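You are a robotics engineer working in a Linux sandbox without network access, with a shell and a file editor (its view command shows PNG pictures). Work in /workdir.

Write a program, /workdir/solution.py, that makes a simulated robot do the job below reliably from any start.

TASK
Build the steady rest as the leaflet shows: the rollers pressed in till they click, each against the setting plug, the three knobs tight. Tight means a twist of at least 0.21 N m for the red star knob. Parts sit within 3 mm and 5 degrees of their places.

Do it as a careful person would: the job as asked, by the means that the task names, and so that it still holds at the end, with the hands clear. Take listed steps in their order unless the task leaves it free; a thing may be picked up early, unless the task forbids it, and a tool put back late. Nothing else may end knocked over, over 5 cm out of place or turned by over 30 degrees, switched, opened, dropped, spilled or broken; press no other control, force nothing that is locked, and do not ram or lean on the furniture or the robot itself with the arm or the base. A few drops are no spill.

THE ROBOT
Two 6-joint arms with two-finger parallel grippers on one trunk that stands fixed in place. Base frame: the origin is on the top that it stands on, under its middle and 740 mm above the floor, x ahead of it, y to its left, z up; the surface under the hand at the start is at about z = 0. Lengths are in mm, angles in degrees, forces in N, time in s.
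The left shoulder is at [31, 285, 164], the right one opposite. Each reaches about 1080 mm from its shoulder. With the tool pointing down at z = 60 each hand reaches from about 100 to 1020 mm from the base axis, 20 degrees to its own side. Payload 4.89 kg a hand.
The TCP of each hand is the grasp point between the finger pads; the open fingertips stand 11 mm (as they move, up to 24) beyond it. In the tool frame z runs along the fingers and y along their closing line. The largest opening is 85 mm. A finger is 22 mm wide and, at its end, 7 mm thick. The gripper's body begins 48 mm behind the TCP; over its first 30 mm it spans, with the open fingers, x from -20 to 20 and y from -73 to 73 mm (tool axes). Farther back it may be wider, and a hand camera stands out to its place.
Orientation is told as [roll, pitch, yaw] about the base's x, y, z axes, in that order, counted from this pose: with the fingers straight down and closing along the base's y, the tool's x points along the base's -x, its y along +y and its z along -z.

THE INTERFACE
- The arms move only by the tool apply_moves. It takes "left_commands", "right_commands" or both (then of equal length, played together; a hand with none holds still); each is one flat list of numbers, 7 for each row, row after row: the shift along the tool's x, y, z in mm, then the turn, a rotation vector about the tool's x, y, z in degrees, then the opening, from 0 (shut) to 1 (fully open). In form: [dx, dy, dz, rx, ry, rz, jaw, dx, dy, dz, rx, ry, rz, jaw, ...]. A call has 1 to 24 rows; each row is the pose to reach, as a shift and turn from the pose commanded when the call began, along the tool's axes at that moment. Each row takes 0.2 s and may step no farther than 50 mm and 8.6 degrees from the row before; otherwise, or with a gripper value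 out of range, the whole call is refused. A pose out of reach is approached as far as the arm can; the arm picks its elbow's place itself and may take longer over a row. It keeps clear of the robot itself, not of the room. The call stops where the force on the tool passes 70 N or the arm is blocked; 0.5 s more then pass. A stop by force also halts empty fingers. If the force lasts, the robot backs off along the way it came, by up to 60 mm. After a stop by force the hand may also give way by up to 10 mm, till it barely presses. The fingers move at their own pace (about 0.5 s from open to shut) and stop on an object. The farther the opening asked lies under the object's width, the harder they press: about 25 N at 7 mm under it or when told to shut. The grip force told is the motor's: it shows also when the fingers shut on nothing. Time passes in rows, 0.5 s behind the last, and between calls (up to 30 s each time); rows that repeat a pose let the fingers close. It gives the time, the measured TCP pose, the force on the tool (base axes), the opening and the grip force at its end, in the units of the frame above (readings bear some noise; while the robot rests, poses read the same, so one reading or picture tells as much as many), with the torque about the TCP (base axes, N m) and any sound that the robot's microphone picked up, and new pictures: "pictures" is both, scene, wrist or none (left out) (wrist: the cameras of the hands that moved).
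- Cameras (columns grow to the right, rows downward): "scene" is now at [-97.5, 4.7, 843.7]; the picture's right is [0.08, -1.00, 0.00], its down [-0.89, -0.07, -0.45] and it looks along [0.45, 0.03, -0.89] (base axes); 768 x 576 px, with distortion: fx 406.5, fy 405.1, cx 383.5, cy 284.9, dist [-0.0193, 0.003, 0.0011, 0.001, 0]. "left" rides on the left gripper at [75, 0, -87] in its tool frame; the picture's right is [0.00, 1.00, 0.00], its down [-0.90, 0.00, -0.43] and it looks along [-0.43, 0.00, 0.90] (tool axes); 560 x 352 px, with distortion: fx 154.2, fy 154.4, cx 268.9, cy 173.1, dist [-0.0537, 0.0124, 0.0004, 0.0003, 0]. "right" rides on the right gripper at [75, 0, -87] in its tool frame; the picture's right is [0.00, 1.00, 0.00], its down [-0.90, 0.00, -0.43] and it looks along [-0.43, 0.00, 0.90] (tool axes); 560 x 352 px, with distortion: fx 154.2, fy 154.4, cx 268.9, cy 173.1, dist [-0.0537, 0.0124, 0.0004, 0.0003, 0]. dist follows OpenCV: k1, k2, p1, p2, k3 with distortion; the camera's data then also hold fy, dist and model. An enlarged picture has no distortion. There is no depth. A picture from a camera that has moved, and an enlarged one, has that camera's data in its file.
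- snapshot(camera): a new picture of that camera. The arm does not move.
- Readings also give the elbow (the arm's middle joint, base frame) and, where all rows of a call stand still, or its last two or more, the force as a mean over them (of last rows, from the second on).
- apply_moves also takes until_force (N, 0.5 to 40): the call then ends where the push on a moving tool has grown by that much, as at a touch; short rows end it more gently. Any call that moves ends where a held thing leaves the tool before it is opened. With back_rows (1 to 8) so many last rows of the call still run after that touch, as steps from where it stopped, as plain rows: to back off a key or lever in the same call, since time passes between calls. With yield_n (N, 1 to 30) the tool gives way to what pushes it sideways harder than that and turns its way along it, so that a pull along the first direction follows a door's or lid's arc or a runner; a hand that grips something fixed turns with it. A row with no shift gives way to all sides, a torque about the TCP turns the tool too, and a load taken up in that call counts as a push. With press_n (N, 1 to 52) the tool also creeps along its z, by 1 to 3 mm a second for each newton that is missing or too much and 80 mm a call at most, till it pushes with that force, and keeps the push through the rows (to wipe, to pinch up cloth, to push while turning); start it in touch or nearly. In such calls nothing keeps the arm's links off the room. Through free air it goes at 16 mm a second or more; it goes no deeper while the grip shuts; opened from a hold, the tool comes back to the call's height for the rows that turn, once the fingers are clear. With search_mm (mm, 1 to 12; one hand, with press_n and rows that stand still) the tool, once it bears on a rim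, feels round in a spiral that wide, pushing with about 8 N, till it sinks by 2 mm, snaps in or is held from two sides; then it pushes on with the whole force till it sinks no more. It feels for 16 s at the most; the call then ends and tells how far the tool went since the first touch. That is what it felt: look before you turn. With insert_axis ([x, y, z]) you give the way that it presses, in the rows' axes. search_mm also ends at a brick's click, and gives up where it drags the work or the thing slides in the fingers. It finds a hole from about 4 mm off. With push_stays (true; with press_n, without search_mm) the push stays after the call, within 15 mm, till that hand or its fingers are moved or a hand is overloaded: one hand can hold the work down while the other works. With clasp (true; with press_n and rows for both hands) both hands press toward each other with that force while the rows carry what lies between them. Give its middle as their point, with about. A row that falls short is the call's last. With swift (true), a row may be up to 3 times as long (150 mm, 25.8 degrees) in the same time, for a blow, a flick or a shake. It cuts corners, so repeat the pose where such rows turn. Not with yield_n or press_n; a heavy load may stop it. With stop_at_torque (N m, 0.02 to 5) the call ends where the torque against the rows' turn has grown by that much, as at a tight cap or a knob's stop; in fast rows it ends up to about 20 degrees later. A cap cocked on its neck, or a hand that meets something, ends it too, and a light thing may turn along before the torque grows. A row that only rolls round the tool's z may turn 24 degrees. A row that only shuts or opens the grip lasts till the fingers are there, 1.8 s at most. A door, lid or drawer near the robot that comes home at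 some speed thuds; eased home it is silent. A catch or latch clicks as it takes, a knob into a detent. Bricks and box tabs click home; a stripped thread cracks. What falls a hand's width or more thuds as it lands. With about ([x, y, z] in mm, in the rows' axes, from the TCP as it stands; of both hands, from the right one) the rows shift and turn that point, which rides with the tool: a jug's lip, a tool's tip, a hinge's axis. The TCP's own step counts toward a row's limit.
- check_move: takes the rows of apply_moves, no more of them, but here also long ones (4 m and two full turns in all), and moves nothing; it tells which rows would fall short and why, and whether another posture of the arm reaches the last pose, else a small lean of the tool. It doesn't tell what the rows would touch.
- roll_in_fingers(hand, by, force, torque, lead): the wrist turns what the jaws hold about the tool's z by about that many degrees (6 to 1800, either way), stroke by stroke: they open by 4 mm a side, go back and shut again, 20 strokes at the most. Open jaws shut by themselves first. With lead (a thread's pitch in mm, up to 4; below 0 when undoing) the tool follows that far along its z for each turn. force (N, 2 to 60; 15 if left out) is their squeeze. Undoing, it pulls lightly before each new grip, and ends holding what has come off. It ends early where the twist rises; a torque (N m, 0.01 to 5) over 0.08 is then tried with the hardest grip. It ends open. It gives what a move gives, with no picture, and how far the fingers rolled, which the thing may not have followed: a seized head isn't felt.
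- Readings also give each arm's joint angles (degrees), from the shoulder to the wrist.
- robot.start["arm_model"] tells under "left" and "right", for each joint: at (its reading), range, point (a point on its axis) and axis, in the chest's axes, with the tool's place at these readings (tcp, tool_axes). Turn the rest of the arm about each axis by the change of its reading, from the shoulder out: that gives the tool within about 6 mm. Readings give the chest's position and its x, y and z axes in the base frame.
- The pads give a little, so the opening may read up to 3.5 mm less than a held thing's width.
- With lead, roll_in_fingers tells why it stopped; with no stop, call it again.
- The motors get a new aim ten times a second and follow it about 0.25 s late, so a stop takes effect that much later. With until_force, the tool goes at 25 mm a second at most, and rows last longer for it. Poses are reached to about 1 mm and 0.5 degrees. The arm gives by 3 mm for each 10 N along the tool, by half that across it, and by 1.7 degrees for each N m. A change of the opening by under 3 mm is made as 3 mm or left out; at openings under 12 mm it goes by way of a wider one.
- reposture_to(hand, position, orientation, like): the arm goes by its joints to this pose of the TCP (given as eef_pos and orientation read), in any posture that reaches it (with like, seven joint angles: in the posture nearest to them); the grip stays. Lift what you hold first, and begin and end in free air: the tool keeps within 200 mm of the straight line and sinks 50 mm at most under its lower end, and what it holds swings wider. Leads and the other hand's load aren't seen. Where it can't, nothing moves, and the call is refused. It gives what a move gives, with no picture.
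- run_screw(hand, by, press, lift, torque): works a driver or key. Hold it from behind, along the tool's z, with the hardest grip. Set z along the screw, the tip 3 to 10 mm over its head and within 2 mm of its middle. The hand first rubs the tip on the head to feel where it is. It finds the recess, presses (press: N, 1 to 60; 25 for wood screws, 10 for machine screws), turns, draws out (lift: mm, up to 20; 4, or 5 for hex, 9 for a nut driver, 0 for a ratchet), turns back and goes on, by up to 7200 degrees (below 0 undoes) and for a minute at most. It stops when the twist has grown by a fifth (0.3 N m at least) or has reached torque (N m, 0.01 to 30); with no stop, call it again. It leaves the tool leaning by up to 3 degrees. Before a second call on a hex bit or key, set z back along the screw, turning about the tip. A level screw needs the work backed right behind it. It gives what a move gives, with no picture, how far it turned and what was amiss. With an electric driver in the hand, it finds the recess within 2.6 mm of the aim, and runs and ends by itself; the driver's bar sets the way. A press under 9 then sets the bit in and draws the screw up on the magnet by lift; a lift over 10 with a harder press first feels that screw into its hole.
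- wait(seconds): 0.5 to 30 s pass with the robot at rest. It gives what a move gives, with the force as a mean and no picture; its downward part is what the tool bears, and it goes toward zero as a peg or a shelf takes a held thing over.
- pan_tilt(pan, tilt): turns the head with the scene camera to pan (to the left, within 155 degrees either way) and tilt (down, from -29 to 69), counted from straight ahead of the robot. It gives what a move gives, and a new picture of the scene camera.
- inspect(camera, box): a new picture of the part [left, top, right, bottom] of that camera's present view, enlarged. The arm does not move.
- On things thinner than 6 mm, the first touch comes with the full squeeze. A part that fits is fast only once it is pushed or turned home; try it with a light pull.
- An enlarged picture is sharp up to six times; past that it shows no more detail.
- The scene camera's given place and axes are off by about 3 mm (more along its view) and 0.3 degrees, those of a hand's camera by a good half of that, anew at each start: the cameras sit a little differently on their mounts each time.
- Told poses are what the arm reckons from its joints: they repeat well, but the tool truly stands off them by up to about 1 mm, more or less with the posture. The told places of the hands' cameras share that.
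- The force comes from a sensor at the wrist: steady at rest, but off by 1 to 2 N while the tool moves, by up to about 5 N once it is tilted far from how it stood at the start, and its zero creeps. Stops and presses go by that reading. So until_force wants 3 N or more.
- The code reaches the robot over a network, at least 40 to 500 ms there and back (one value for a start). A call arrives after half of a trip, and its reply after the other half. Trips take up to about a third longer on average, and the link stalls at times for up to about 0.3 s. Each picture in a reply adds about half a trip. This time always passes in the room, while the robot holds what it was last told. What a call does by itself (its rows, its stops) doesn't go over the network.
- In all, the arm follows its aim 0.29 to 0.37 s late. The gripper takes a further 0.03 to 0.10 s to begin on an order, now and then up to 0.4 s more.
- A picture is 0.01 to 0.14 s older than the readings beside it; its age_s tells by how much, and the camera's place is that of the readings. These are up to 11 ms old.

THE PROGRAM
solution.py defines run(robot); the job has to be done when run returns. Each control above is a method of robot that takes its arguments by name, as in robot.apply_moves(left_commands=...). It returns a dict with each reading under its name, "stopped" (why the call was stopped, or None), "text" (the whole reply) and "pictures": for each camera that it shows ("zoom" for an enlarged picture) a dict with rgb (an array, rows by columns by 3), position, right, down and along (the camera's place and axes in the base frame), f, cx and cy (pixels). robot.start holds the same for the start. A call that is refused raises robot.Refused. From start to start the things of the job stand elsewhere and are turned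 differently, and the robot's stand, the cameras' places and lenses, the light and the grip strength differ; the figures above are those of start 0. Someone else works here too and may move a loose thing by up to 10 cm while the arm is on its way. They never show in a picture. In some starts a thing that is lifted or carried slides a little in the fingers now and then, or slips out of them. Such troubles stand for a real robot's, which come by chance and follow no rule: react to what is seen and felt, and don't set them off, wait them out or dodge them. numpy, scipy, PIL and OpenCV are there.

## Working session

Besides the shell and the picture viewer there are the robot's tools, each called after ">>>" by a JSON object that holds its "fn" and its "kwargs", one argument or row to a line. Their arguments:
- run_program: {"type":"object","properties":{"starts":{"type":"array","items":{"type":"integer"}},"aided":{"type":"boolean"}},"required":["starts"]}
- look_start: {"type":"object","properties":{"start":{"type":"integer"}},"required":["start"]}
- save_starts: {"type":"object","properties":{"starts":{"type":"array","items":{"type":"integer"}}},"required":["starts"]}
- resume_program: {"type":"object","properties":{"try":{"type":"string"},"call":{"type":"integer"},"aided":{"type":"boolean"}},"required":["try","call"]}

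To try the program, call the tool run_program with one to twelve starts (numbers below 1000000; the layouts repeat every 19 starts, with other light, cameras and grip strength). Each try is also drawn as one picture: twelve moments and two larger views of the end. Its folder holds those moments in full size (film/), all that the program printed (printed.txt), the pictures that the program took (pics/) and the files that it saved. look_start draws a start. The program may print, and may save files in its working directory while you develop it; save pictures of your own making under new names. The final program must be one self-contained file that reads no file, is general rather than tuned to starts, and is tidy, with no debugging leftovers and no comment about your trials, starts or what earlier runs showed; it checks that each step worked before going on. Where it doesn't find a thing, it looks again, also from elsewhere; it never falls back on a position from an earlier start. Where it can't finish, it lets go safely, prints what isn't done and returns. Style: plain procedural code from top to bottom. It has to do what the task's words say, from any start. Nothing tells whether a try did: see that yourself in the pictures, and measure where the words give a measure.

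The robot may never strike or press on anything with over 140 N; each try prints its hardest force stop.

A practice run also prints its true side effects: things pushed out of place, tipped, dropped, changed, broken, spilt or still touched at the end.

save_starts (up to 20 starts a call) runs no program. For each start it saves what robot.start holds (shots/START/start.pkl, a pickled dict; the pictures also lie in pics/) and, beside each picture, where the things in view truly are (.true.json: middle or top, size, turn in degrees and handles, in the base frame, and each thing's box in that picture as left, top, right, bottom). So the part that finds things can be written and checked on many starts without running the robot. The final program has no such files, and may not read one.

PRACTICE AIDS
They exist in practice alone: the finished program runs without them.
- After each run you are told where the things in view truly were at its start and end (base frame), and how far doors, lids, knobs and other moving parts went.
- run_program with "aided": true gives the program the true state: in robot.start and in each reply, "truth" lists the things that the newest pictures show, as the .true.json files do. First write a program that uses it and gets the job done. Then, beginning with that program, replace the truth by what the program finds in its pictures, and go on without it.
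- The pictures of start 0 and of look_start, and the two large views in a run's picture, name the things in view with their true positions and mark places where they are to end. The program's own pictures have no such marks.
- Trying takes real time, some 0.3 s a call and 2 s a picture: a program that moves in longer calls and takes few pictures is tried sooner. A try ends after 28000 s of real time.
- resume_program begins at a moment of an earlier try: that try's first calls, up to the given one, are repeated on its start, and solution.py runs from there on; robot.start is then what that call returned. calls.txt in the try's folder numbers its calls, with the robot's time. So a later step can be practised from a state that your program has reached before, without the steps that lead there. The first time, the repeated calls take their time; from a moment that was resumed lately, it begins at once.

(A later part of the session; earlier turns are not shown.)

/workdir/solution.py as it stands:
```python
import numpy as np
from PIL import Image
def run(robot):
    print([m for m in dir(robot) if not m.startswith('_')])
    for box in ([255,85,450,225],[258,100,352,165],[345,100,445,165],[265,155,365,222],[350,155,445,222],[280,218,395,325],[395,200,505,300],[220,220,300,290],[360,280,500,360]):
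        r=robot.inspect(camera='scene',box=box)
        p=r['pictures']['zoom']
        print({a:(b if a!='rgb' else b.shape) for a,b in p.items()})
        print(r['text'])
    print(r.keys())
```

```bash
cd /workdir; ls -R runs/002_start4; head -3 runs/002_start4/printed.txt | cut -c1-600; cat runs/002_start4/calls.txt
cat > mont.py <<'E'
import sys
from PIL import Image
def mont(out,files,cols=2,scale=1.0):
    ims=[Image.open(f).convert('RGB') for f in files]
    ims=[i.resize((int(i.width*scale),int(i.height*scale)),Image.LANCZOS) for i in ims]
    w=max(i.width for i in ims);h=max(i.height for i in ims)
    M=Image.new('RGB',(w*cols,h*((len(ims)+cols-1)//cols)))
    for j,i in enumerate(ims): M.paste(i,(w*(j%cols),h*(j//cols)))
    M.save(out)
if __name__=='__main__':
    mont(sys.argv[1],sys.argv[4:],int(sys.argv[2]),float(sys.argv[3]))
E
python3 mont.py view/a.png 2 1 $(ls runs/002_start4/pics/*zoom*.png | sed -n 2,5p); python3 mont.py view/b.png 2 1 $(ls runs/002_start4/pics/*zoom*.png | sed -n 6,9p)
```

```text
runs/002_start4:
calls.txt
film
film.png
pics
printed.txt
solution.py

runs/002_start4/film:
00_0s.png
01_0s.png
02_0s.png
03_6s.png
04_6s.png
05_6s.png
06_6s.png
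07_6s.png
08_6s.png
09_6s.png
10_6s.png
11_6s.png

runs/002_start4/pics:
000_left.json
000_left.png
000_right.json
000_right.png
000_scene.json
000_scene.png
001_zoom.json
001_zoom.png
002_zoom.json
002_zoom.png
003_zoom.json
003_zoom.png
004_zoom.json
004_zoom.png
005_zoom.json
005_zoom.png
006_zoom.json
006_zoom.png
007_zoom.json
007_zoom.png
008_zoom.json
008_zoom.png
009_zoom.json
009_zoom.png
['Refused', 'start']
{'position': array([-96.5,   4. , 844.5]), 'right': array([ 0.0635, -0.998 ,  0.    ]), 'down': array([-0.8862, -0.0564, -0.4599]), 'along': array([ 0.4589,  0.0292, -0.888 ]), 'f': 1550.1, 'cx': 506.9, 'cy': 801.1, 'age_s': 0.049, 'rgb': (576, 768, 3)}
3.91 times; it has an f, cx and cy of its own
1 0.3 s inspect
2 0.9 s inspect
3 1.6 s inspect
4 2.4 s inspect
5 3.0 s inspect
6 3.8 s inspect
7 4.4 s inspect
8 5.0 s inspect
9 5.7 s inspect
```

View /workdir/view/a.png

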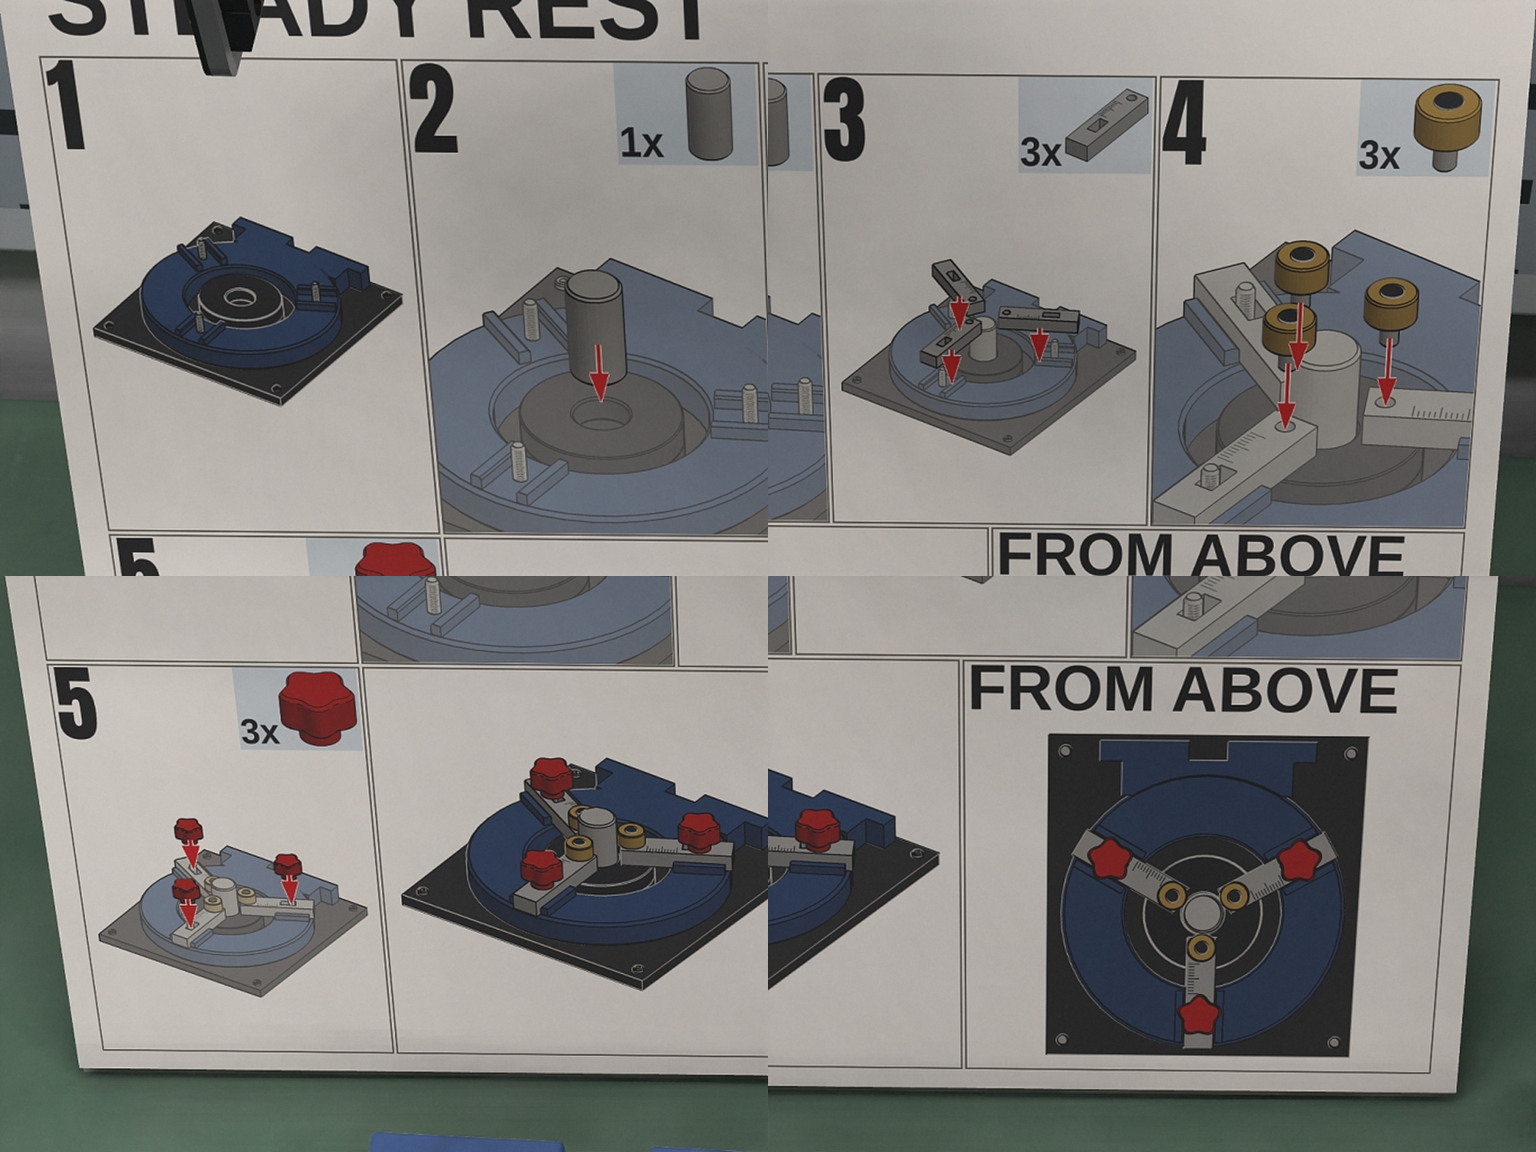

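View /workdir/view/b.png

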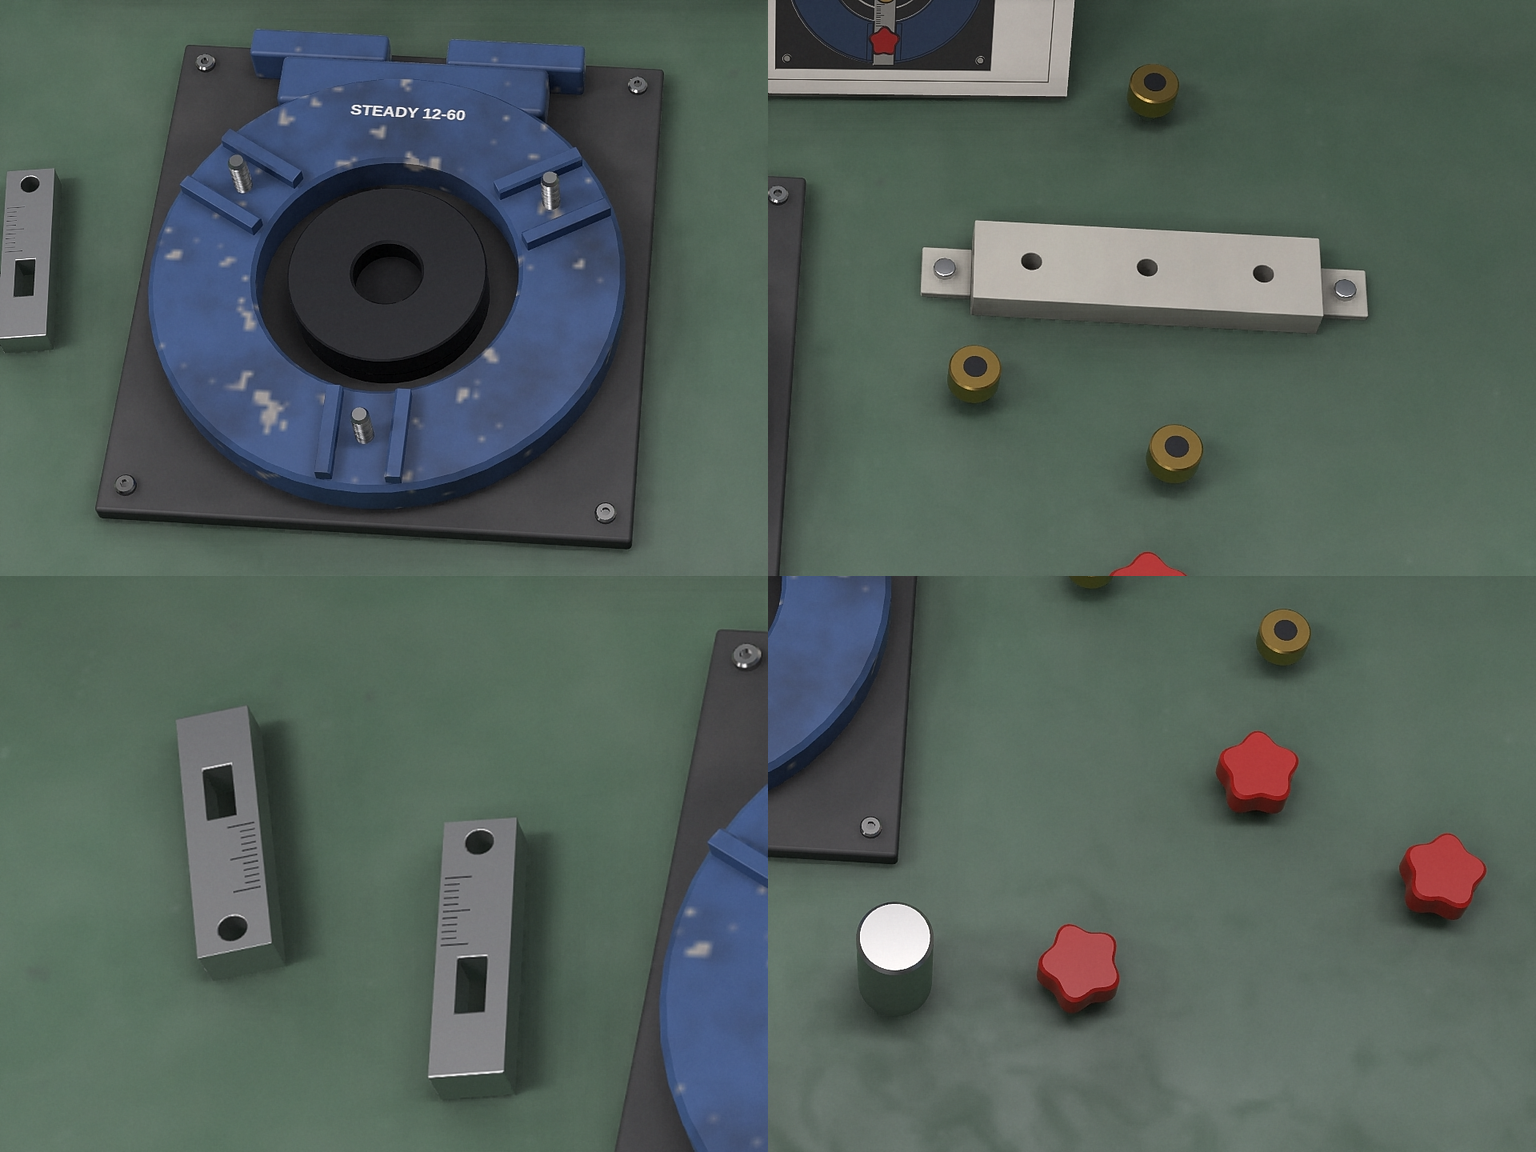

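```bash
mkdir -p /workdir/dev; cd /workdir; cat > dev/lib0.py <<'E'
import numpy as np, pickle, cv2
from scipy.spatial.transform import Rotation as Rot
DOWN=np.diag([-1.,1.,-1.])
S={}
def rpy(o): return Rot.from_euler('xyz',o,degrees=True).as_matrix()@DOWN
def take(r):
    for h in ('left','right'):
        if h+'_eef_pos' in r:
            S[h]=dict(p=np.array(r[h+'_eef_pos']),R=rpy(r[h+'_orientation']),jaw=S.get(h,{}).get('jaw',min(1,r[h+'_gripper_width']/85)))
    return r
def brief(r,h):
    return ' '.join(str(x) for x in [r.get('clock'),r.get(h+'_eef_pos'),r.get(h+'_orientation'),'F',r.get(h+'_force'),'T',r.get(h+'_ft_torque'),'w',r.get(h+'_gripper_width'),r.get(h+'_finger_force'),'stop',r['stopped'],[ (k,v) for k,v in r.items() if not k.startswith(('left_','right_','chest','head','clock','text','stopped','pictures','truth'))]])
def goto(robot,h,p=None,R=None,jaw=None,step=45,rstep=8,hold=0,v=True,**kw):
    s=S[h]
    p=s['p'] if p is None else np.array(p,float); R=s['R'] if R is None else R
    if jaw is not None: s['jaw']=jaw
    jaw=s['jaw']
    while True:
        s=S[h]
        d=s['R'].T@(p-s['p']); w=Rot.from_matrix(s['R'].T@R).as_rotvec(degrees=True)
        n=int(max(1,np.ceil(np.linalg.norm(d)/step),np.ceil(np.linalg.norm(w)/rstep)))
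        m=min(n,24-hold)
        rows=[[*(d*(i+1)/n),*(w*(i+1)/n),jaw] for i in range(m)]
        rows+=[rows[-1]]*hold
        r=take(robot.apply_moves(**{h+'_commands':[float(x) for x in np.ravel(rows)]},**kw))
        if m==n or r['stopped']: break
    if v: print('goto',h,np.round(p,1),'->',brief(r,h))
    return r
def proj(c,P):
    P=np.atleast_2d(P)-c['position']
    z=P@c['along']; x=P@c['right']/z; y=P@c['down']/z
    if 'dist' in c:
        k1,k2,p1,p2,k3=c['dist']; r2=x*x+y*y; k=1+k1*r2+k2*r2*r2+k3*r2**3
        x,y=x*k+2*p1*x*y+p2*(r2+2*x*x),y*k+p1*(r2+2*y*y)+2*p2*x*y
    return np.c_[c['cx']+c['f']*x,c['cy']+c.get('fy',c['f'])*y]
def zoom(robot,cam,c,P,half):
    u,v=proj(c,P)[0]; H,W=c['rgb'].shape[:2]; hv=half*H/W
    u=np.clip(u,half,W-half); v=np.clip(v,hv,H-hv)
    return robot.inspect(camera=cam,box=[int(u-half),int(v-hv),int(u+half),int(v+hv)])['pictures']['zoom']
def yawR(y): return rpy([0,0,y])
E
cat > dev/t.py <<'E'
def run(robot):
    take(robot.start)
    goto(robot,'left',[450,450,340])
    goto(robot,'right',[400,-150,340])
    C=np.array([372.,150.,25.])
    out=[]
    for yaw,z in ((0,110),(90,110),(-90,110),(-170,110)):
        R=yawR(yaw)
        p=C-R[:,0]*40; p[2]=z
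        if not out: goto(robot,'right',[p[0],p[1],200])
        if yaw==-90: goto(robot,'right',R=yawR(0))
        r=goto(robot,'right',p,R,pictures='wrist')
        print(r['right_joint angles'])
        c=r['pictures']['right']
        z1=zoom(robot,'right',c,C,140)
        z2=zoom(robot,'right',c,C,50)
    print(r['text'])
    print(r['truth'])
E
cat dev/lib0.py dev/t.py > solution.py
```

```text
(no output)
```

>>> {"fn": "run_program", "kwargs": {
  "starts": [4],
  "aided": true
}}

```text
start 4: the program ran to its end; ended at 32 s after 19 calls; force stops 0; side effects: none; picture: runs/003_start4/film.png
truly, at the start (base frame, mm): setting plug middle [197.0, 23.0, 26.0], turned -4.0 degrees; slotted arm middle [148.0, 256.0, 7.0], turned -98.0 degrees; slotted arm middle [406.0, 391.0, 7.0], turned 18.0 degrees; slotted arm middle [370.0, 307.0, 7.0], turned -172.0 degrees; bronze roller middle [390.0, -51.0, 12.0], turned 179.0 degrees; red star knob middle [202.0, -51.0, 12.0], turned -138.0 degrees; bronze roller middle [357.0, -134.0, 12.0], turned -165.0 degrees; red star knob middle [292.0, -123.0, 12.0], turned -160.0 degrees; bronze roller middle [543.0, -128.0, 12.0], turned 98.0 degrees; red star knob middle [251.0, -197.0, 12.0], turned -28.0 degrees; leaflet middle [632.0, 124.0, 133.0], turned -87.0 degrees
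truly, at the end (base frame, mm): setting plug middle [197.0, 23.0, 26.0], turned -4.0 degrees; slotted arm middle [148.0, 256.0, 7.0], turned -98.0 degrees; slotted arm middle [406.0, 391.0, 7.0], turned 18.0 degrees; slotted arm middle [370.0, 307.0, 7.0], turned -172.0 degrees; bronze roller middle [390.0, -51.0, 12.0], turned 179.0 degrees; red star knob middle [202.0, -51.0, 12.0], turned -138.0 degrees; bronze roller middle [357.0, -134.0, 12.0], turned -165.0 degrees; red star knob middle [292.0, -123.0, 12.0], turned -160.0 degrees; bronze roller middle [543.0, -128.0, 12.0], turned 98.0 degrees; red star knob middle [251.0, -197.0, 12.0], turned -28.0 degrees; leaflet middle [632.0, 124.0, 133.0], turned -87.0 degrees

[51.4, 20.9, 0.0, 92.8, 113.7, 89.5, 174.9]
clock: 30.4
left_eef_pos: [450.3, 450.1, 339.1]
left_orientation: [-0.1, 0.0, 0.0]
left_force: [-0.1, -0.5, 0.4]
left_ft_torque: [0.06, -0.02, -0.01]
left_gripper_width: 85.1
left_finger_force: 0.0
left_joint angles: [-24.5, -16.9, 0.0, 105.4, 88.4, 90.0, -24.5]
left_elbow: [-50.0, 361.9, 571.0]
right_eef_pos: [334.4, 141.9, 161.1]
right_orientation: [-0.5, 0.0, -123.6]
right_force: [-0.4, 0.0, 0.3]
right_ft_torque: [-0.02, -0.06, 0.02]
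right_gripper_width: 85.1
right_finger_force: 0.1
right_joint angles: [51.4, 20.9, 0.0, 92.8, 113.7, 89.5, 174.9]
right_elbow: [149.1, -297.0, 560.8]
right hand out of reach, approached as far as the arm can: row 6 (row 6: joint 6 at its end (1 is at the shoulder); short by 10.0 mm and 10.0 degrees)
right joints allow a turn about the tool's z of: [0.0, -350.0]
chest position: [0.0, -0.1, 163.9]
chest axes: [[1.0, 0.0, 0.0], [0.0, 1.0, 0.0], [0.0, 0.0, 1.0]]
head pan, tilt: [3.6, 62.6]
[{'name': 'setting plug', 'centre': [197.0, 23.0, 26.0], 'size': [30.0, 30.0, 52.0], 'yaw': -4.0, 'tilt': 0, 'foot_top_z': [0.0, 52.0]}, {'name': 'slotted arm', 'centre': [148.0, 256.0, 7.0], 'size': [88.0, 22.0, 14.0], 'yaw': -98.0, 'tilt': 0, 'foot_top_z': [0.0, 14.0]}, {'name': 'slotted arm', 'centre': [406.0, 391.0, 7.0], 'size': [88.0, 22.0, 14.0], 'yaw': 18.0, 'tilt': 0, 'foot_top_z': [0.0, 14.0]}, {'name': 'slotted arm', 'centre': [370.0, 307.0, 7.0], 'size': [88.0, 22.0, 14.0], 'yaw': -172.0, 'tilt': 0, 'foot_top_z': [0.0, 14.0]}, {'name': 'bronze roller', 'centre': [390.0, -51.0, 12.0], 'size': [22.0, 22.0, 24.0], 'yaw': 179.0, 'tilt': 0, 'foot_top_z': [0.0, 24.0]}, {'name': 'red star knob', 'centre': [202.0, -51.0, 12.0], 'size': [30.0, 30.0, 24.0], 'yaw': -138.0, 'tilt': 0, 'foot_top_z': [0.0, 24.0]}, {'name': 'bronze roller', 'centre': [357.0, -134.0, 12.0], 'size': [22.0, 22.0, 24.0], 'yaw': -165.0, 'tilt': 0, 'foot_top_z': [0.0, 24.0]}, {'name': 'red star knob', 'centre': [292.0, -123.0, 12.0], 'size': [30.0, 30.0, 24.0], 'yaw': -160.0, 'tilt': 0, 'foot_top_z': [0.0, 24.0]}, {'name': 'bronze roller', 'centre': [543.0, -128.0, 12.0], 'size': [22.0, 22.0, 24.0], 'yaw': 98.0, 'tilt': 0, 'foot_top_z': [0.0, 24.0]}, {'name': 'red star knob', 'centre': [251.0, -197.0, 12.0], 'size':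 [30.0, 30.0, 24.0], 'yaw': -28.0, 'tilt': 0, 'foot_top_z': [0.0, 24.0]}, {'name': 'leaflet', 'centre': [632.0, 124.0, 133.0], 'size': [420.0, 193.0, 265.0], 'yaw': -87.0, 'tilt': 0, 'foot_top_z': [0.0, 265.0]}]
```

```bash
cd /workdir; cat runs/003_start4/printed.txt | head -14 | cut -c1-400; ls runs/003_start4/pics/*.png; P=runs/003_start4/pics; python3 mont.py view/a.png 2 1 $(ls $P/*zoom*.png | sed -n '1p;3p;5p;7p'); python3 mont.py view/b.png 2 1 $(ls $P/*right*.png | sed -n '2,5p')
```

```text
goto left [450. 450. 340.] -> 1.9 [449.5, 450.2, 339.1] [-0.3, -0.1, 0.0] F [0.2, -0.6, 0.5] T [0.09, 0.02, -0.01] w 85.1 0.1 stop None [("left joints allow a turn about the tool's z of", [150.0, -200.0])]
goto right [ 400. -150.  340.] -> 3.8 [399.3, -150.0, 339.4] [-0.1, -0.2, 0.0] F [0.1, -0.5, -0.1] T [0.06, 0.01, 0.0] w 85.1 0.1 stop None [("right joints allow a turn about the tool's z of", [150.0, -190.0])]
goto right [412. 150. 200.] -> 6.5 [412.0, 150.5, 200.3] [-0.1, 0.0, 0.0] F [0.1, -0.5, -0.2] T [0.07, -0.02, 0.01] w 85.1 0.0 stop None [("right joints allow a turn about the tool's z of", [120.0, -220.0])]
goto right [412. 150. 110.] -> 8.2 [412.7, 150.0, 110.8] [0.0, 0.0, 0.0] F [0.0, -0.2, 0.0] T [0.04, 0.0, 0.02] w 85.1 0.0 stop None [("right joints allow a turn about the tool's z of", [120.0, -220.0])]
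[46.7, 29.5, 0.0, 88.1, 117.5, 90.0, 46.7]
goto right [372. 190. 200.] -> 11.3 [371.1, 189.8, 199.7] [0.0, -0.1, 0.0] F [-0.2, -0.2, -0.3] T [0.03, -0.04, 0.01] w 85.1 0.1 stop None [("right joints allow a turn about the tool's z of", [120.0, -220.0])]
goto right [372. 190. 110.] -> 14.9 [372.3, 189.9, 110.6] [0.1, 0.0, 89.9] F [0.4, -0.5, 0.0] T [0.06, 0.05, 0.01] w 85.1 0.0 stop None [("right joints allow a turn about the tool's z of", [210.0, -130.0])]
[51.6, 31.4, 0.0, 85.0, 116.2, 89.9, -38.3]
goto right [372. 110. 200.] -> 18.1 [371.7, 109.7, 199.3] [0.1, -0.2, 89.9] F [-0.2, -0.5, -0.6] T [0.07, -0.02, -0.01] w 85.1 0.2 stop None [("right joints allow a turn about the tool's z of", [210.0, -130.0])]
goto right [371.7 109.7 199.3] -> 21.6 [371.7, 110.2, 199.4] [0.0, 0.0, 0.1] F [-0.1, -0.5, -0.2] T [0.04, -0.03, -0.02] w 85.1 0.1 stop None [("right joints allow a turn about the tool's z of", [120.0, -220.0])]
goto right [372. 110. 110.] -> 25.0 [372.1, 109.9, 109.9] [-0.2, -0.2, -90.0] F [-0.4, -0.5, 0.2] T [0.07, -0.08, 0.02] w 85.1 0.0 stop None [("right joints allow a turn about the tool's z of", [30.0, -310.0])]
[46.9, 23.0, 0.0, 98.2, 120.9, 90.0, 137.0]
goto right [332.6 143.1 200. ] -> 28.2 [332.0, 142.4, 200.0] [0.0, -0.2, -89.9] F [-0.4, -0.4, -0.2] T [0.05, -0.07, -0.02] w 85.1 0.0 stop None [("right joints allow a turn about the tool's z of", [30.0, -310.0])]
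goto right [332.6 143.1 110. ] -> 30.4 [334.4, 141.9, 161.1] [-0.5, 0.0, -123.6] F [-0.4, 0.0, 0.3] T [-0.02, -0.06, 0.02] w 85.1 0.1 stop None [('right hand out of reach, approached as far as the arm can', 'row 6 (row 6: joint 6 at its end (1 is at the shoulder); short by 10.0 mm and 10.0 degrees)'), ("right joints allow a turn about the tool's z of", [0.0, -350.0])]
runs/003_start4/pics/000_left.png
runs/003_start4/pics/000_right.png
runs/003_start4/pics/000_scene.png
runs/003_start4/pics/005_right.png
runs/003_start4/pics/006_zoom.png
runs/003_start4/pics/007_zoom.png
runs/003_start4/pics/009_right.png
runs/003_start4/pics/011_zoom.png
runs/003_start4/pics/012_zoom.png
runs/003_start4/pics/016_right.png
runs/003_start4/pics/017_zoom.png
runs/003_start4/pics/018_zoom.png
runs/003_start4/pics/021_right.png
runs/003_start4/pics/022_zoom.png
runs/003_start4/pics/023_zoom.png
```

View /workdir/view/a.png

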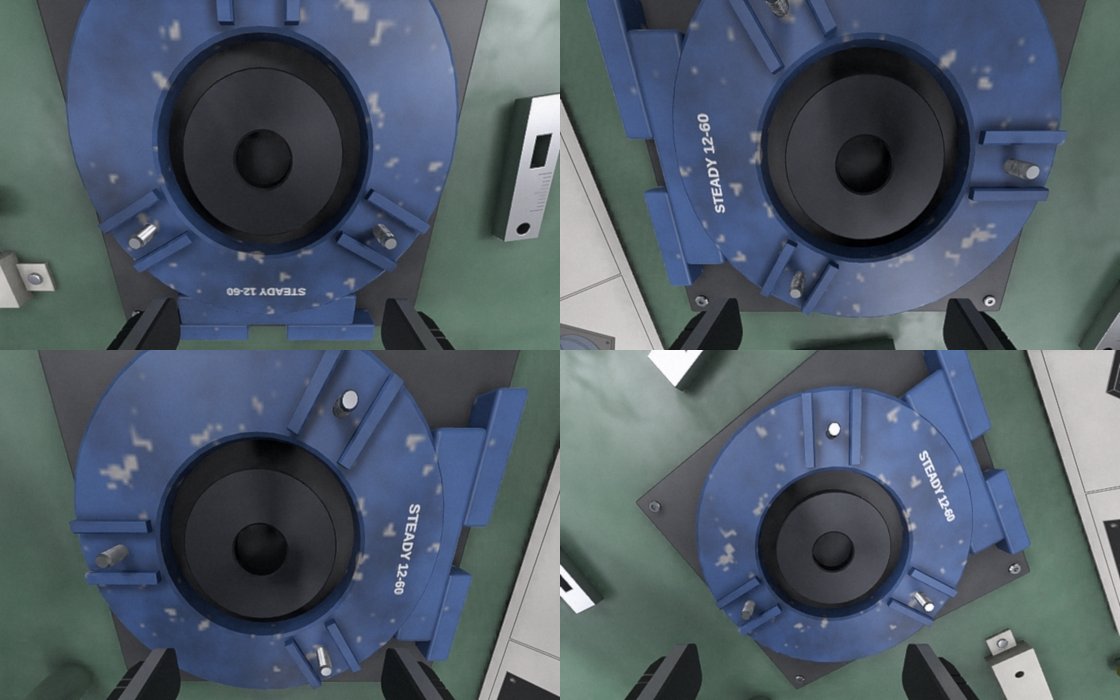

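View /workdir/runs/003_start4/film.png

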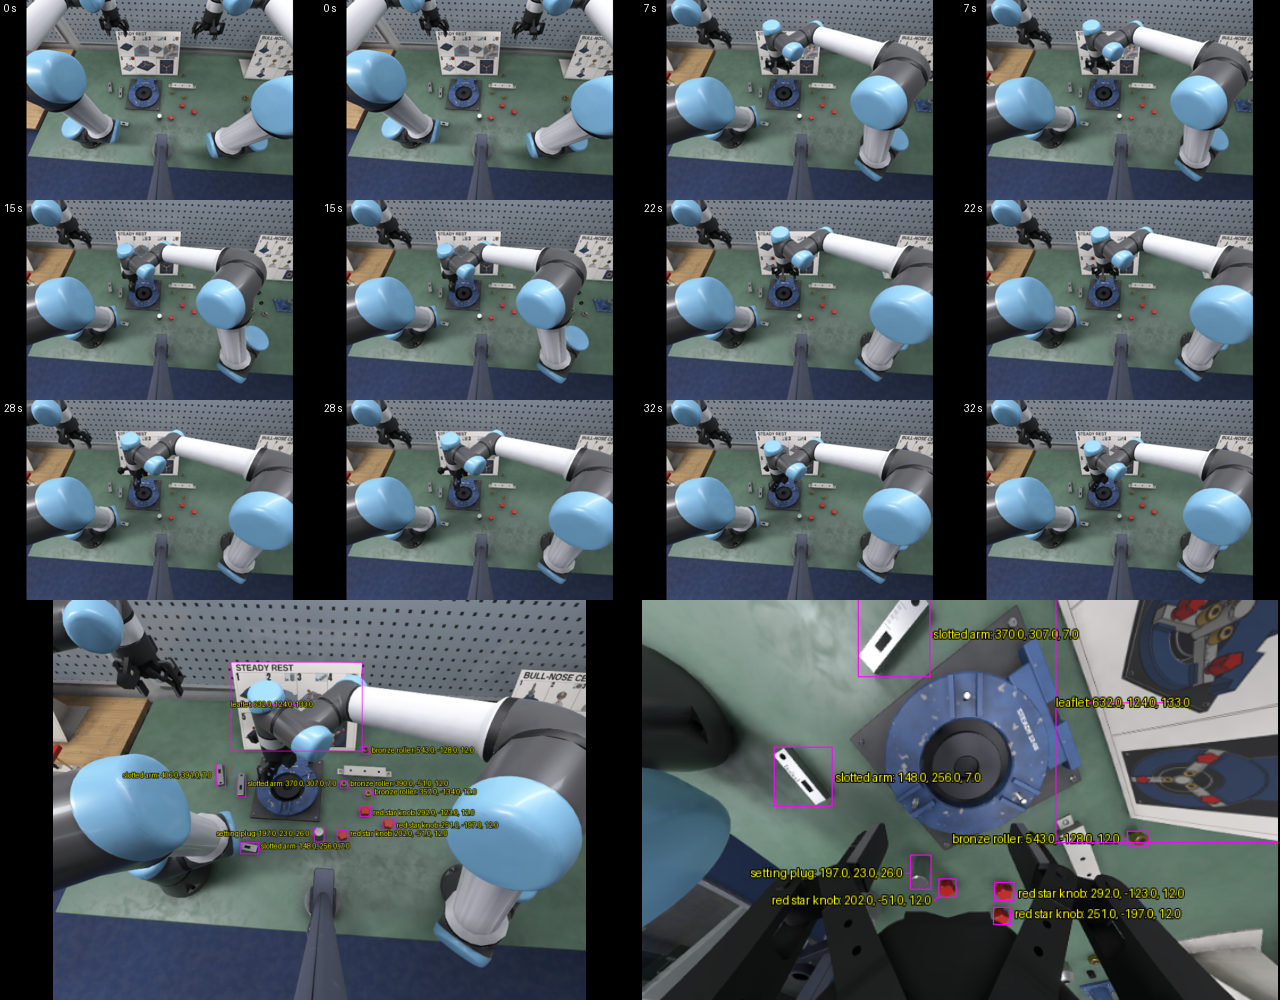

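```bash
cd /workdir; cat > dev/off.py <<'E'
import json,numpy as np,cv2,glob
from PIL import Image
def load(path):
    path=path.replace('.png','').replace('.json','')
    c=json.load(open(path+'.json'))
    c={k:(np.array(v,float) if isinstance(v,list) else v) for k,v in c.items()}
    c['rgb']=np.array(Image.open(path+'.png').convert('RGB'))
    return c
def proj(c,P):
    P=np.atleast_2d(P)-c['position']
    z=P@c['along']; x=P@c['right']/z; y=P@c['down']/z
    if 'dist' in c:
        k1,k2,p1,p2,k3=c['dist']; r2=x*x+y*y; k=1+k1*r2+k2*r2*r2+k3*r2**3
        x,y=x*k+2*p1*x*y+p2*(r2+2*x*x),y*k+p1*(r2+2*y*y)+2*p2*x*y
    return np.c_[c['cx']+c['f']*x,c['cy']+c.get('fy',c['f'])*y]
def ray(c,u,v):
    d=c['along']+c['right']*(u-c['cx'])/c['f']+c['down']*(v-c['cy'])/c.get('fy',c['f'])
    return d/np.linalg.norm(d)
def tri(obs):
    A=np.zeros((3,3));b=np.zeros(3)
    for c,u,v in obs:
        d=ray(c,u,v);M=np.eye(3)-np.outer(d,d);A+=M;b+=M@c['position']
    return np.linalg.solve(A,b)
def atz(c,u,v,z):
    d=ray(c,u,v);return c['position']+d*(z-c['position'][2])/d[2]
def rect(c,ctr,half,z,s=4):
    n=int(2*half*s);g=(np.arange(n)-(n-1)/2)/s
    X,Y=np.meshgrid(-g,-g,indexing='ij')
    uv=proj(c,np.c_[X.ravel()+ctr[0],Y.ravel()+ctr[1],np.full(n*n,z)]).astype(np.float32).reshape(n,n,2)
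    return cv2.remap(c['rgb'],uv[...,0],uv[...,1],cv2.INTER_CUBIC)
def save(p,a): Image.fromarray(a).save(p)
E
cd dev; python3 -c "
from off import *
P='../runs/003_start4/pics/'
a,b,c,d=[load(P+n) for n in ('006_zoom','011_zoom','017_zoom','022_zoom')]
s=load('../runs/002_start4/pics/006_zoom')
print(a['f'],a['cx'],a['cy'])
print('socket',tri([(a,263,158),(b,303,164),(c,260,197),(d,272,198)]))
print('stud R',tri([(a,135,243),(b,236,293),(d,369,254)]),tri([(a,135,243),(c,349,47)]))
print('stud L',tri([(a,390,243),(b,473,172)]),tri([(a,390,243),(c,325,317)]))
for z in (20,25,30,45,50):
  print(z,[atz(s,u,v,z).round(1) for u,v in ((387,273),(237,163),(549,178),(360,415))])
for z in (8,):
  print(z,[atz(s,u,v,z).round(1) for u,v in ((187,45),(663,70),(632,541),(97,509))])
"
cd ..; P=runs/003_start4/pics; python3 mont.py view/a.png 2 1.3 $(ls $P/*zoom*.png | sed -n '2p;4p;6p;8p')
```

```text
290.8 280.1 253.9
socket [359.7533705  140.03169059  22.55459591]
stud R [374.72087637 134.97511321 155.05030139] [344.49282198 171.84726547 231.65912744]
stud L [349.07097781 138.46701346 173.83287355] [366.21110296 163.60058293 161.60080965]
20 [array([366.6, 142.7,  20. ]), array([420. , 218.3,  20. ]), array([421.1,  74.5,  20. ]), array([295.7, 146.1,  20. ])]
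25 [array([363.8, 141.9,  25. ]), array([416.9, 217. ,  25. ]), array([417.9,  74.1,  25. ]), array([293.3, 145.3,  25. ])]
30 [array([361., 141.,  30.]), array([413.8, 215.7,  30. ]), array([414.8,  73.7,  30. ]), array([290.9, 144.4,  30. ])]
45 [array([352.5, 138.5,  45. ]), array([404.4, 211.8,  45. ]), array([405.4,  72.4,  45. ]), array([283.8, 141.8,  45. ])]
50 [array([349.7, 137.7,  50. ]), array([401.3, 210.5,  50. ]), array([402.2,  71.9,  50. ]), array([281.4, 141. ,  50. ])]
8 [array([492.7, 255.4,   8. ]), array([492.7,  26.1,   8. ]), array([249.5,  25.5,   8. ]), array([249.7, 255.2,   8. ])]
```

View /workdir/view/a.png

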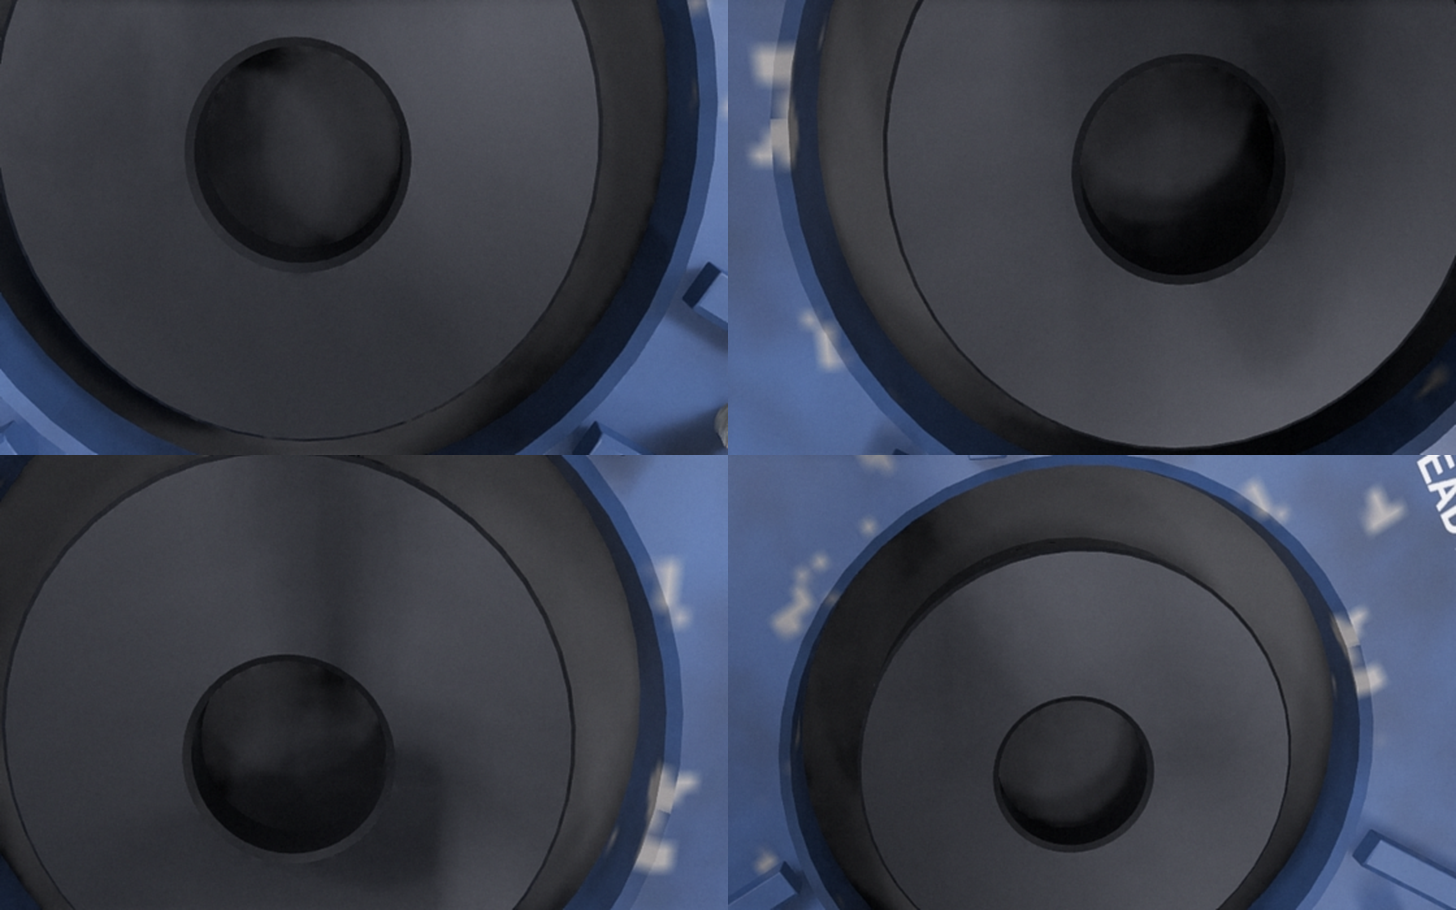

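```bash
cd /workdir; for f in 005_right 006_zoom 007_zoom 009_right 011_zoom 012_zoom; do cut -c1-150 runs/003_start4/pics/$f.json; echo; done
cat > dev/t.py <<'E'
def view(robot,h,C,yaw,z,off,halves,pitch=0,roll=0):
    R=yawR(yaw)@Rot.from_euler('xy',[roll,pitch],degrees=True).as_matrix()
    cam=np.array(C,float)-R@(np.array([-off,0,z]))
    p=cam-R@np.array([75,0,-87.])
    goto(robot,h,p,R)
    r=goto(robot,h,p,R,step=5,hold=2,pictures='wrist')
    c=r['pictures'][h]
    for hf in halves: zoom(robot,h,c,C,hf)
def run(robot):
    take(robot.start)
    goto(robot,'left',[450,450,340])
    goto(robot,'right',[400,-150,340])
    for i in range(3):
        print(brief(robot.wait(seconds=0.5),'right'))
    C=np.array([360.,140.,25.])
    goto(robot,'right',[400,140,220])
    for yaw in (0,-60,-115,0,60,120,180): view(robot,'right',C,yaw,200,15,[110])
    for yaw in (120,): 
        view(robot,'right',C,yaw,200,15,[110],pitch=20)
        view(robot,'right',C,yaw,200,15,[110],pitch=-20)
        view(robot,'right',C,yaw,200,15,[110],roll=20)
    for a,yaw in ((60,120),(60,30),(180,0),(180,90),(-60,30),(-60,-60)):
        P=C+[80*np.cos(np.radians(a)),80*np.sin(np.radians(a)),10]
        view(robot,'right',P,yaw,150,50,[46])
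    goto(robot,'right',[300,50,160],yawR(0))
    for P in ([370,307,7],[197,23,40],[390,-51,18],[292,-123,18]):
        for yaw in (0,90):
            view(robot,'right',P,yaw,160,70,[46] if P[2]>10 else [60])
    goto(robot,'right',[300,-280,150],yawR(0))
    for jaw in (1,0.7,0.5,0.3,0):
        r=goto(robot,'right',jaw=jaw,hold=4,pictures='wrist')
        c=r['pictures']['right']
        zoom(robot,'right',c,S['right']['p']-[0,0,15],75 if jaw>.4 else 46)
E
cat dev/lib0.py dev/t.py > solution.py
```

```text
{"position": [337.2, 149.7, 197.6], "right": [0.0019, 1.0, -0.0004], "down": [0.9028, -0.0015, 0.43], "along": [0.43, -0.0012, -0.9028], "f": 154.2, "

{"position": [337.2, 149.5, 197.7], "right": [0.0021, 1.0, 0.0002], "down": [0.9026, -0.0019, 0.4306], "along": [0.4306, -0.0008, -0.9026], "f": 290.8

{"position": [337.2, 149.6, 197.7], "right": [0.0021, 1.0, 0.0001], "down": [0.9026, -0.0018, 0.4305], "along": [0.4305, -0.0009, -0.9026], "f": 849.6

{"position": [372.0, 114.9, 197.5], "right": [-1.0, 0.0041, 0.0021], "down": [0.0046, 0.9029, 0.4297], "along": [-0.0002, 0.4297, -0.9029], "f": 154.2

{"position": [372.1, 114.9, 197.5], "right": [-1.0, 0.0033, 0.002], "down": [0.0039, 0.9029, 0.4298], "along": [-0.0004, 0.4298, -0.9029], "f": 290.8,

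{"position": [372.1, 114.9, 197.5], "right": [-1.0, 0.0036, 0.002], "down": [0.0041, 0.9029, 0.4298], "along": [-0.0003, 0.4298, -0.9029], "f": 841.9,
```

>>> {"fn": "run_program", "kwargs": {
  "starts": [4]
}}

```text
start 4: the program ran to its end; ended at 162 s after 90 calls; force stops 0; side effects: none; picture: runs/004_start4/film.png
truly, at the start (base frame, mm): setting plug middle [197.0, 23.0, 26.0], turned -4.0 degrees; slotted arm middle [148.0, 256.0, 7.0], turned -98.0 degrees; slotted arm middle [406.0, 391.0, 7.0], turned 18.0 degrees; slotted arm middle [370.0, 307.0, 7.0], turned -172.0 degrees; bronze roller middle [390.0, -51.0, 12.0], turned 179.0 degrees; red star knob middle [202.0, -51.0, 12.0], turned -138.0 degrees; bronze roller middle [357.0, -134.0, 12.0], turned -165.0 degrees; red star knob middle [292.0, -123.0, 12.0], turned -160.0 degrees; bronze roller middle [543.0, -128.0, 12.0], turned 98.0 degrees; red star knob middle [251.0, -197.0, 12.0], turned -28.0 degrees; leaflet middle [632.0, 124.0, 133.0], turned -87.0 degrees
truly, at the end (base frame, mm): setting plug middle [197.0, 23.0, 26.0], turned -4.0 degrees; slotted arm middle [148.0, 256.0, 7.0], turned -98.0 degrees; slotted arm middle [406.0, 391.0, 7.0], turned 18.0 degrees; slotted arm middle [370.0, 307.0, 7.0], turned -172.0 degrees; bronze roller middle [390.0, -51.0, 12.0], turned 179.0 degrees; red star knob middle [202.0, -51.0, 12.0], turned -138.0 degrees; bronze roller middle [357.0, -134.0, 12.0], turned -165.0 degrees; red star knob middle [292.0, -123.0, 12.0], turned -160.0 degrees; bronze roller middle [543.0, -128.0, 12.0], turned 98.0 degrees; red star knob middle [251.0, -197.0, 12.0], turned -28.0 degrees; centre cone middle [280.0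, -560.0, 20.0], turned -90.0 degrees; brass clamp collar middle [380.0, -560.0, 7.0], turned -90.0 degrees
0.5, -0.2, 0.1] T [0.02, -0.09, -0.02] w 85.1 0.1 stop None [("right joints allow a turn about the tool's z of", [230.0, -110.0])]
goto right [390. -46.  91.] -> 129.8 [389.3, -45.6, 90.6] [-0.2, 0.1, 89.8] F [-0.3, -0.1, -0.2] T [0.01, -0.08, 0.0] w 85.1 0.0 stop None [("right joints allow a turn about the tool's z of", [230.0, -110.0])]
goto right [ 297. -123.   91.] -> 134.1 [297.8, -123.3, 92.1] [0.2, -0.1, -0.2] F [0.2, 0.4, -0.1] T [-0.08, 0.02, 0.0] w 85.1 0.1 stop None [("right joints allow a turn about the tool's z of", [140.0, -200.0])]
goto right [ 297. -123.   91.] -> 135.9 [296.5, -122.5, 90.6] [-0.1, 0.0, -0.1] F [0.2, 0.3, -0.1] T [-0.06, 0.03, -0.01] w 85.1 0.0 stop None [("right joints allow a turn about the tool's z of", [140.0, -200.0])]
goto right [ 292. -118.   91.] -> 140.2 [292.2, -118.7, 91.1] [0.1, 0.1, 90.3] F [0.0, -0.4, -0.2] T [0.06, -0.02, -0.01] w 85.1 0.1 stop None [("right joints allow a turn about the tool's z of", [230.0, -110.0])]
goto right [ 292. -118.   91.] -> 141.9 [292.3, -117.6, 91.1] [0.1, 0.1, 90.2] F [0.4, -0.4, -0.4] T [0.04, 0.05, 0.0] w 85.1 0.0 stop None [("right joints allow a turn about the tool's z of", [230.0, -110.0])]
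goto right [ 300. -280.  150.] -> 146.2 [299.1, -280.2, 149.5] [0.3, 0.3, -0.2] F [-0.4, 0.1, 0.1] T [-0.04, -0.04, -0.02] w 85.1 0.0 stop None [("right joints allow a turn about the tool's z of", [170.0, -170.0])]
goto right [ 299.1 -280.2  149.5] -> 148.3 [299.2, -280.0, 149.5] [0.2, 0.3, -0.1] F [-0.3, -0.1, -0.1] T [-0.02, -0.04, -0.02] w 85.1 0.1 stop None [("right joints allow a turn about the tool's z of", [170.0, -170.0])]
goto right [ 299.2 -280.   149.5] -> 151.4 [299.2, -280.0, 149.4] [0.2, 0.3, -0.1] F [-0.4, 0.1, -0.2] T [-0.05, -0.06, 0.0] w 60.0 0.1 stop None [("right joints allow a turn about the tool's z of", [170.0, -170.0])]
goto right [ 299.2 -280.   149.4] -> 154.5 [299.2, -280.0, 149.4] [0.2, 0.3, -0.1] F [-0.4, 0.1, -0.3] T [-0.04, -0.04, -0.01] w 42.2 0.1 stop None [("right joints allow a turn about the tool's z of", [170.0, -170.0])]
goto right [ 299.2 -280.   149.4] -> 157.7 [299.2, -280.0, 149.4] [0.2, 0.3, -0.1] F [-0.4, 0.0, 0.1] T [-0.04, -0.05, -0.01] w 25.1 0.0 stop None [("right joints allow a turn about the tool's z of", [170.0, -170.0])]
goto right [ 299.2 -280.   149.4] -> 160.9 [299.1, -280.0, 149.3] [0.2, 0.3, -0.1] F [-0.3, 0.2, -0.1] T [-0.06, -0.03, -0.02] w 0.0 22.7 stop None [("right joints allow a turn about the tool's z of", [170.0, -170.0])]
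```

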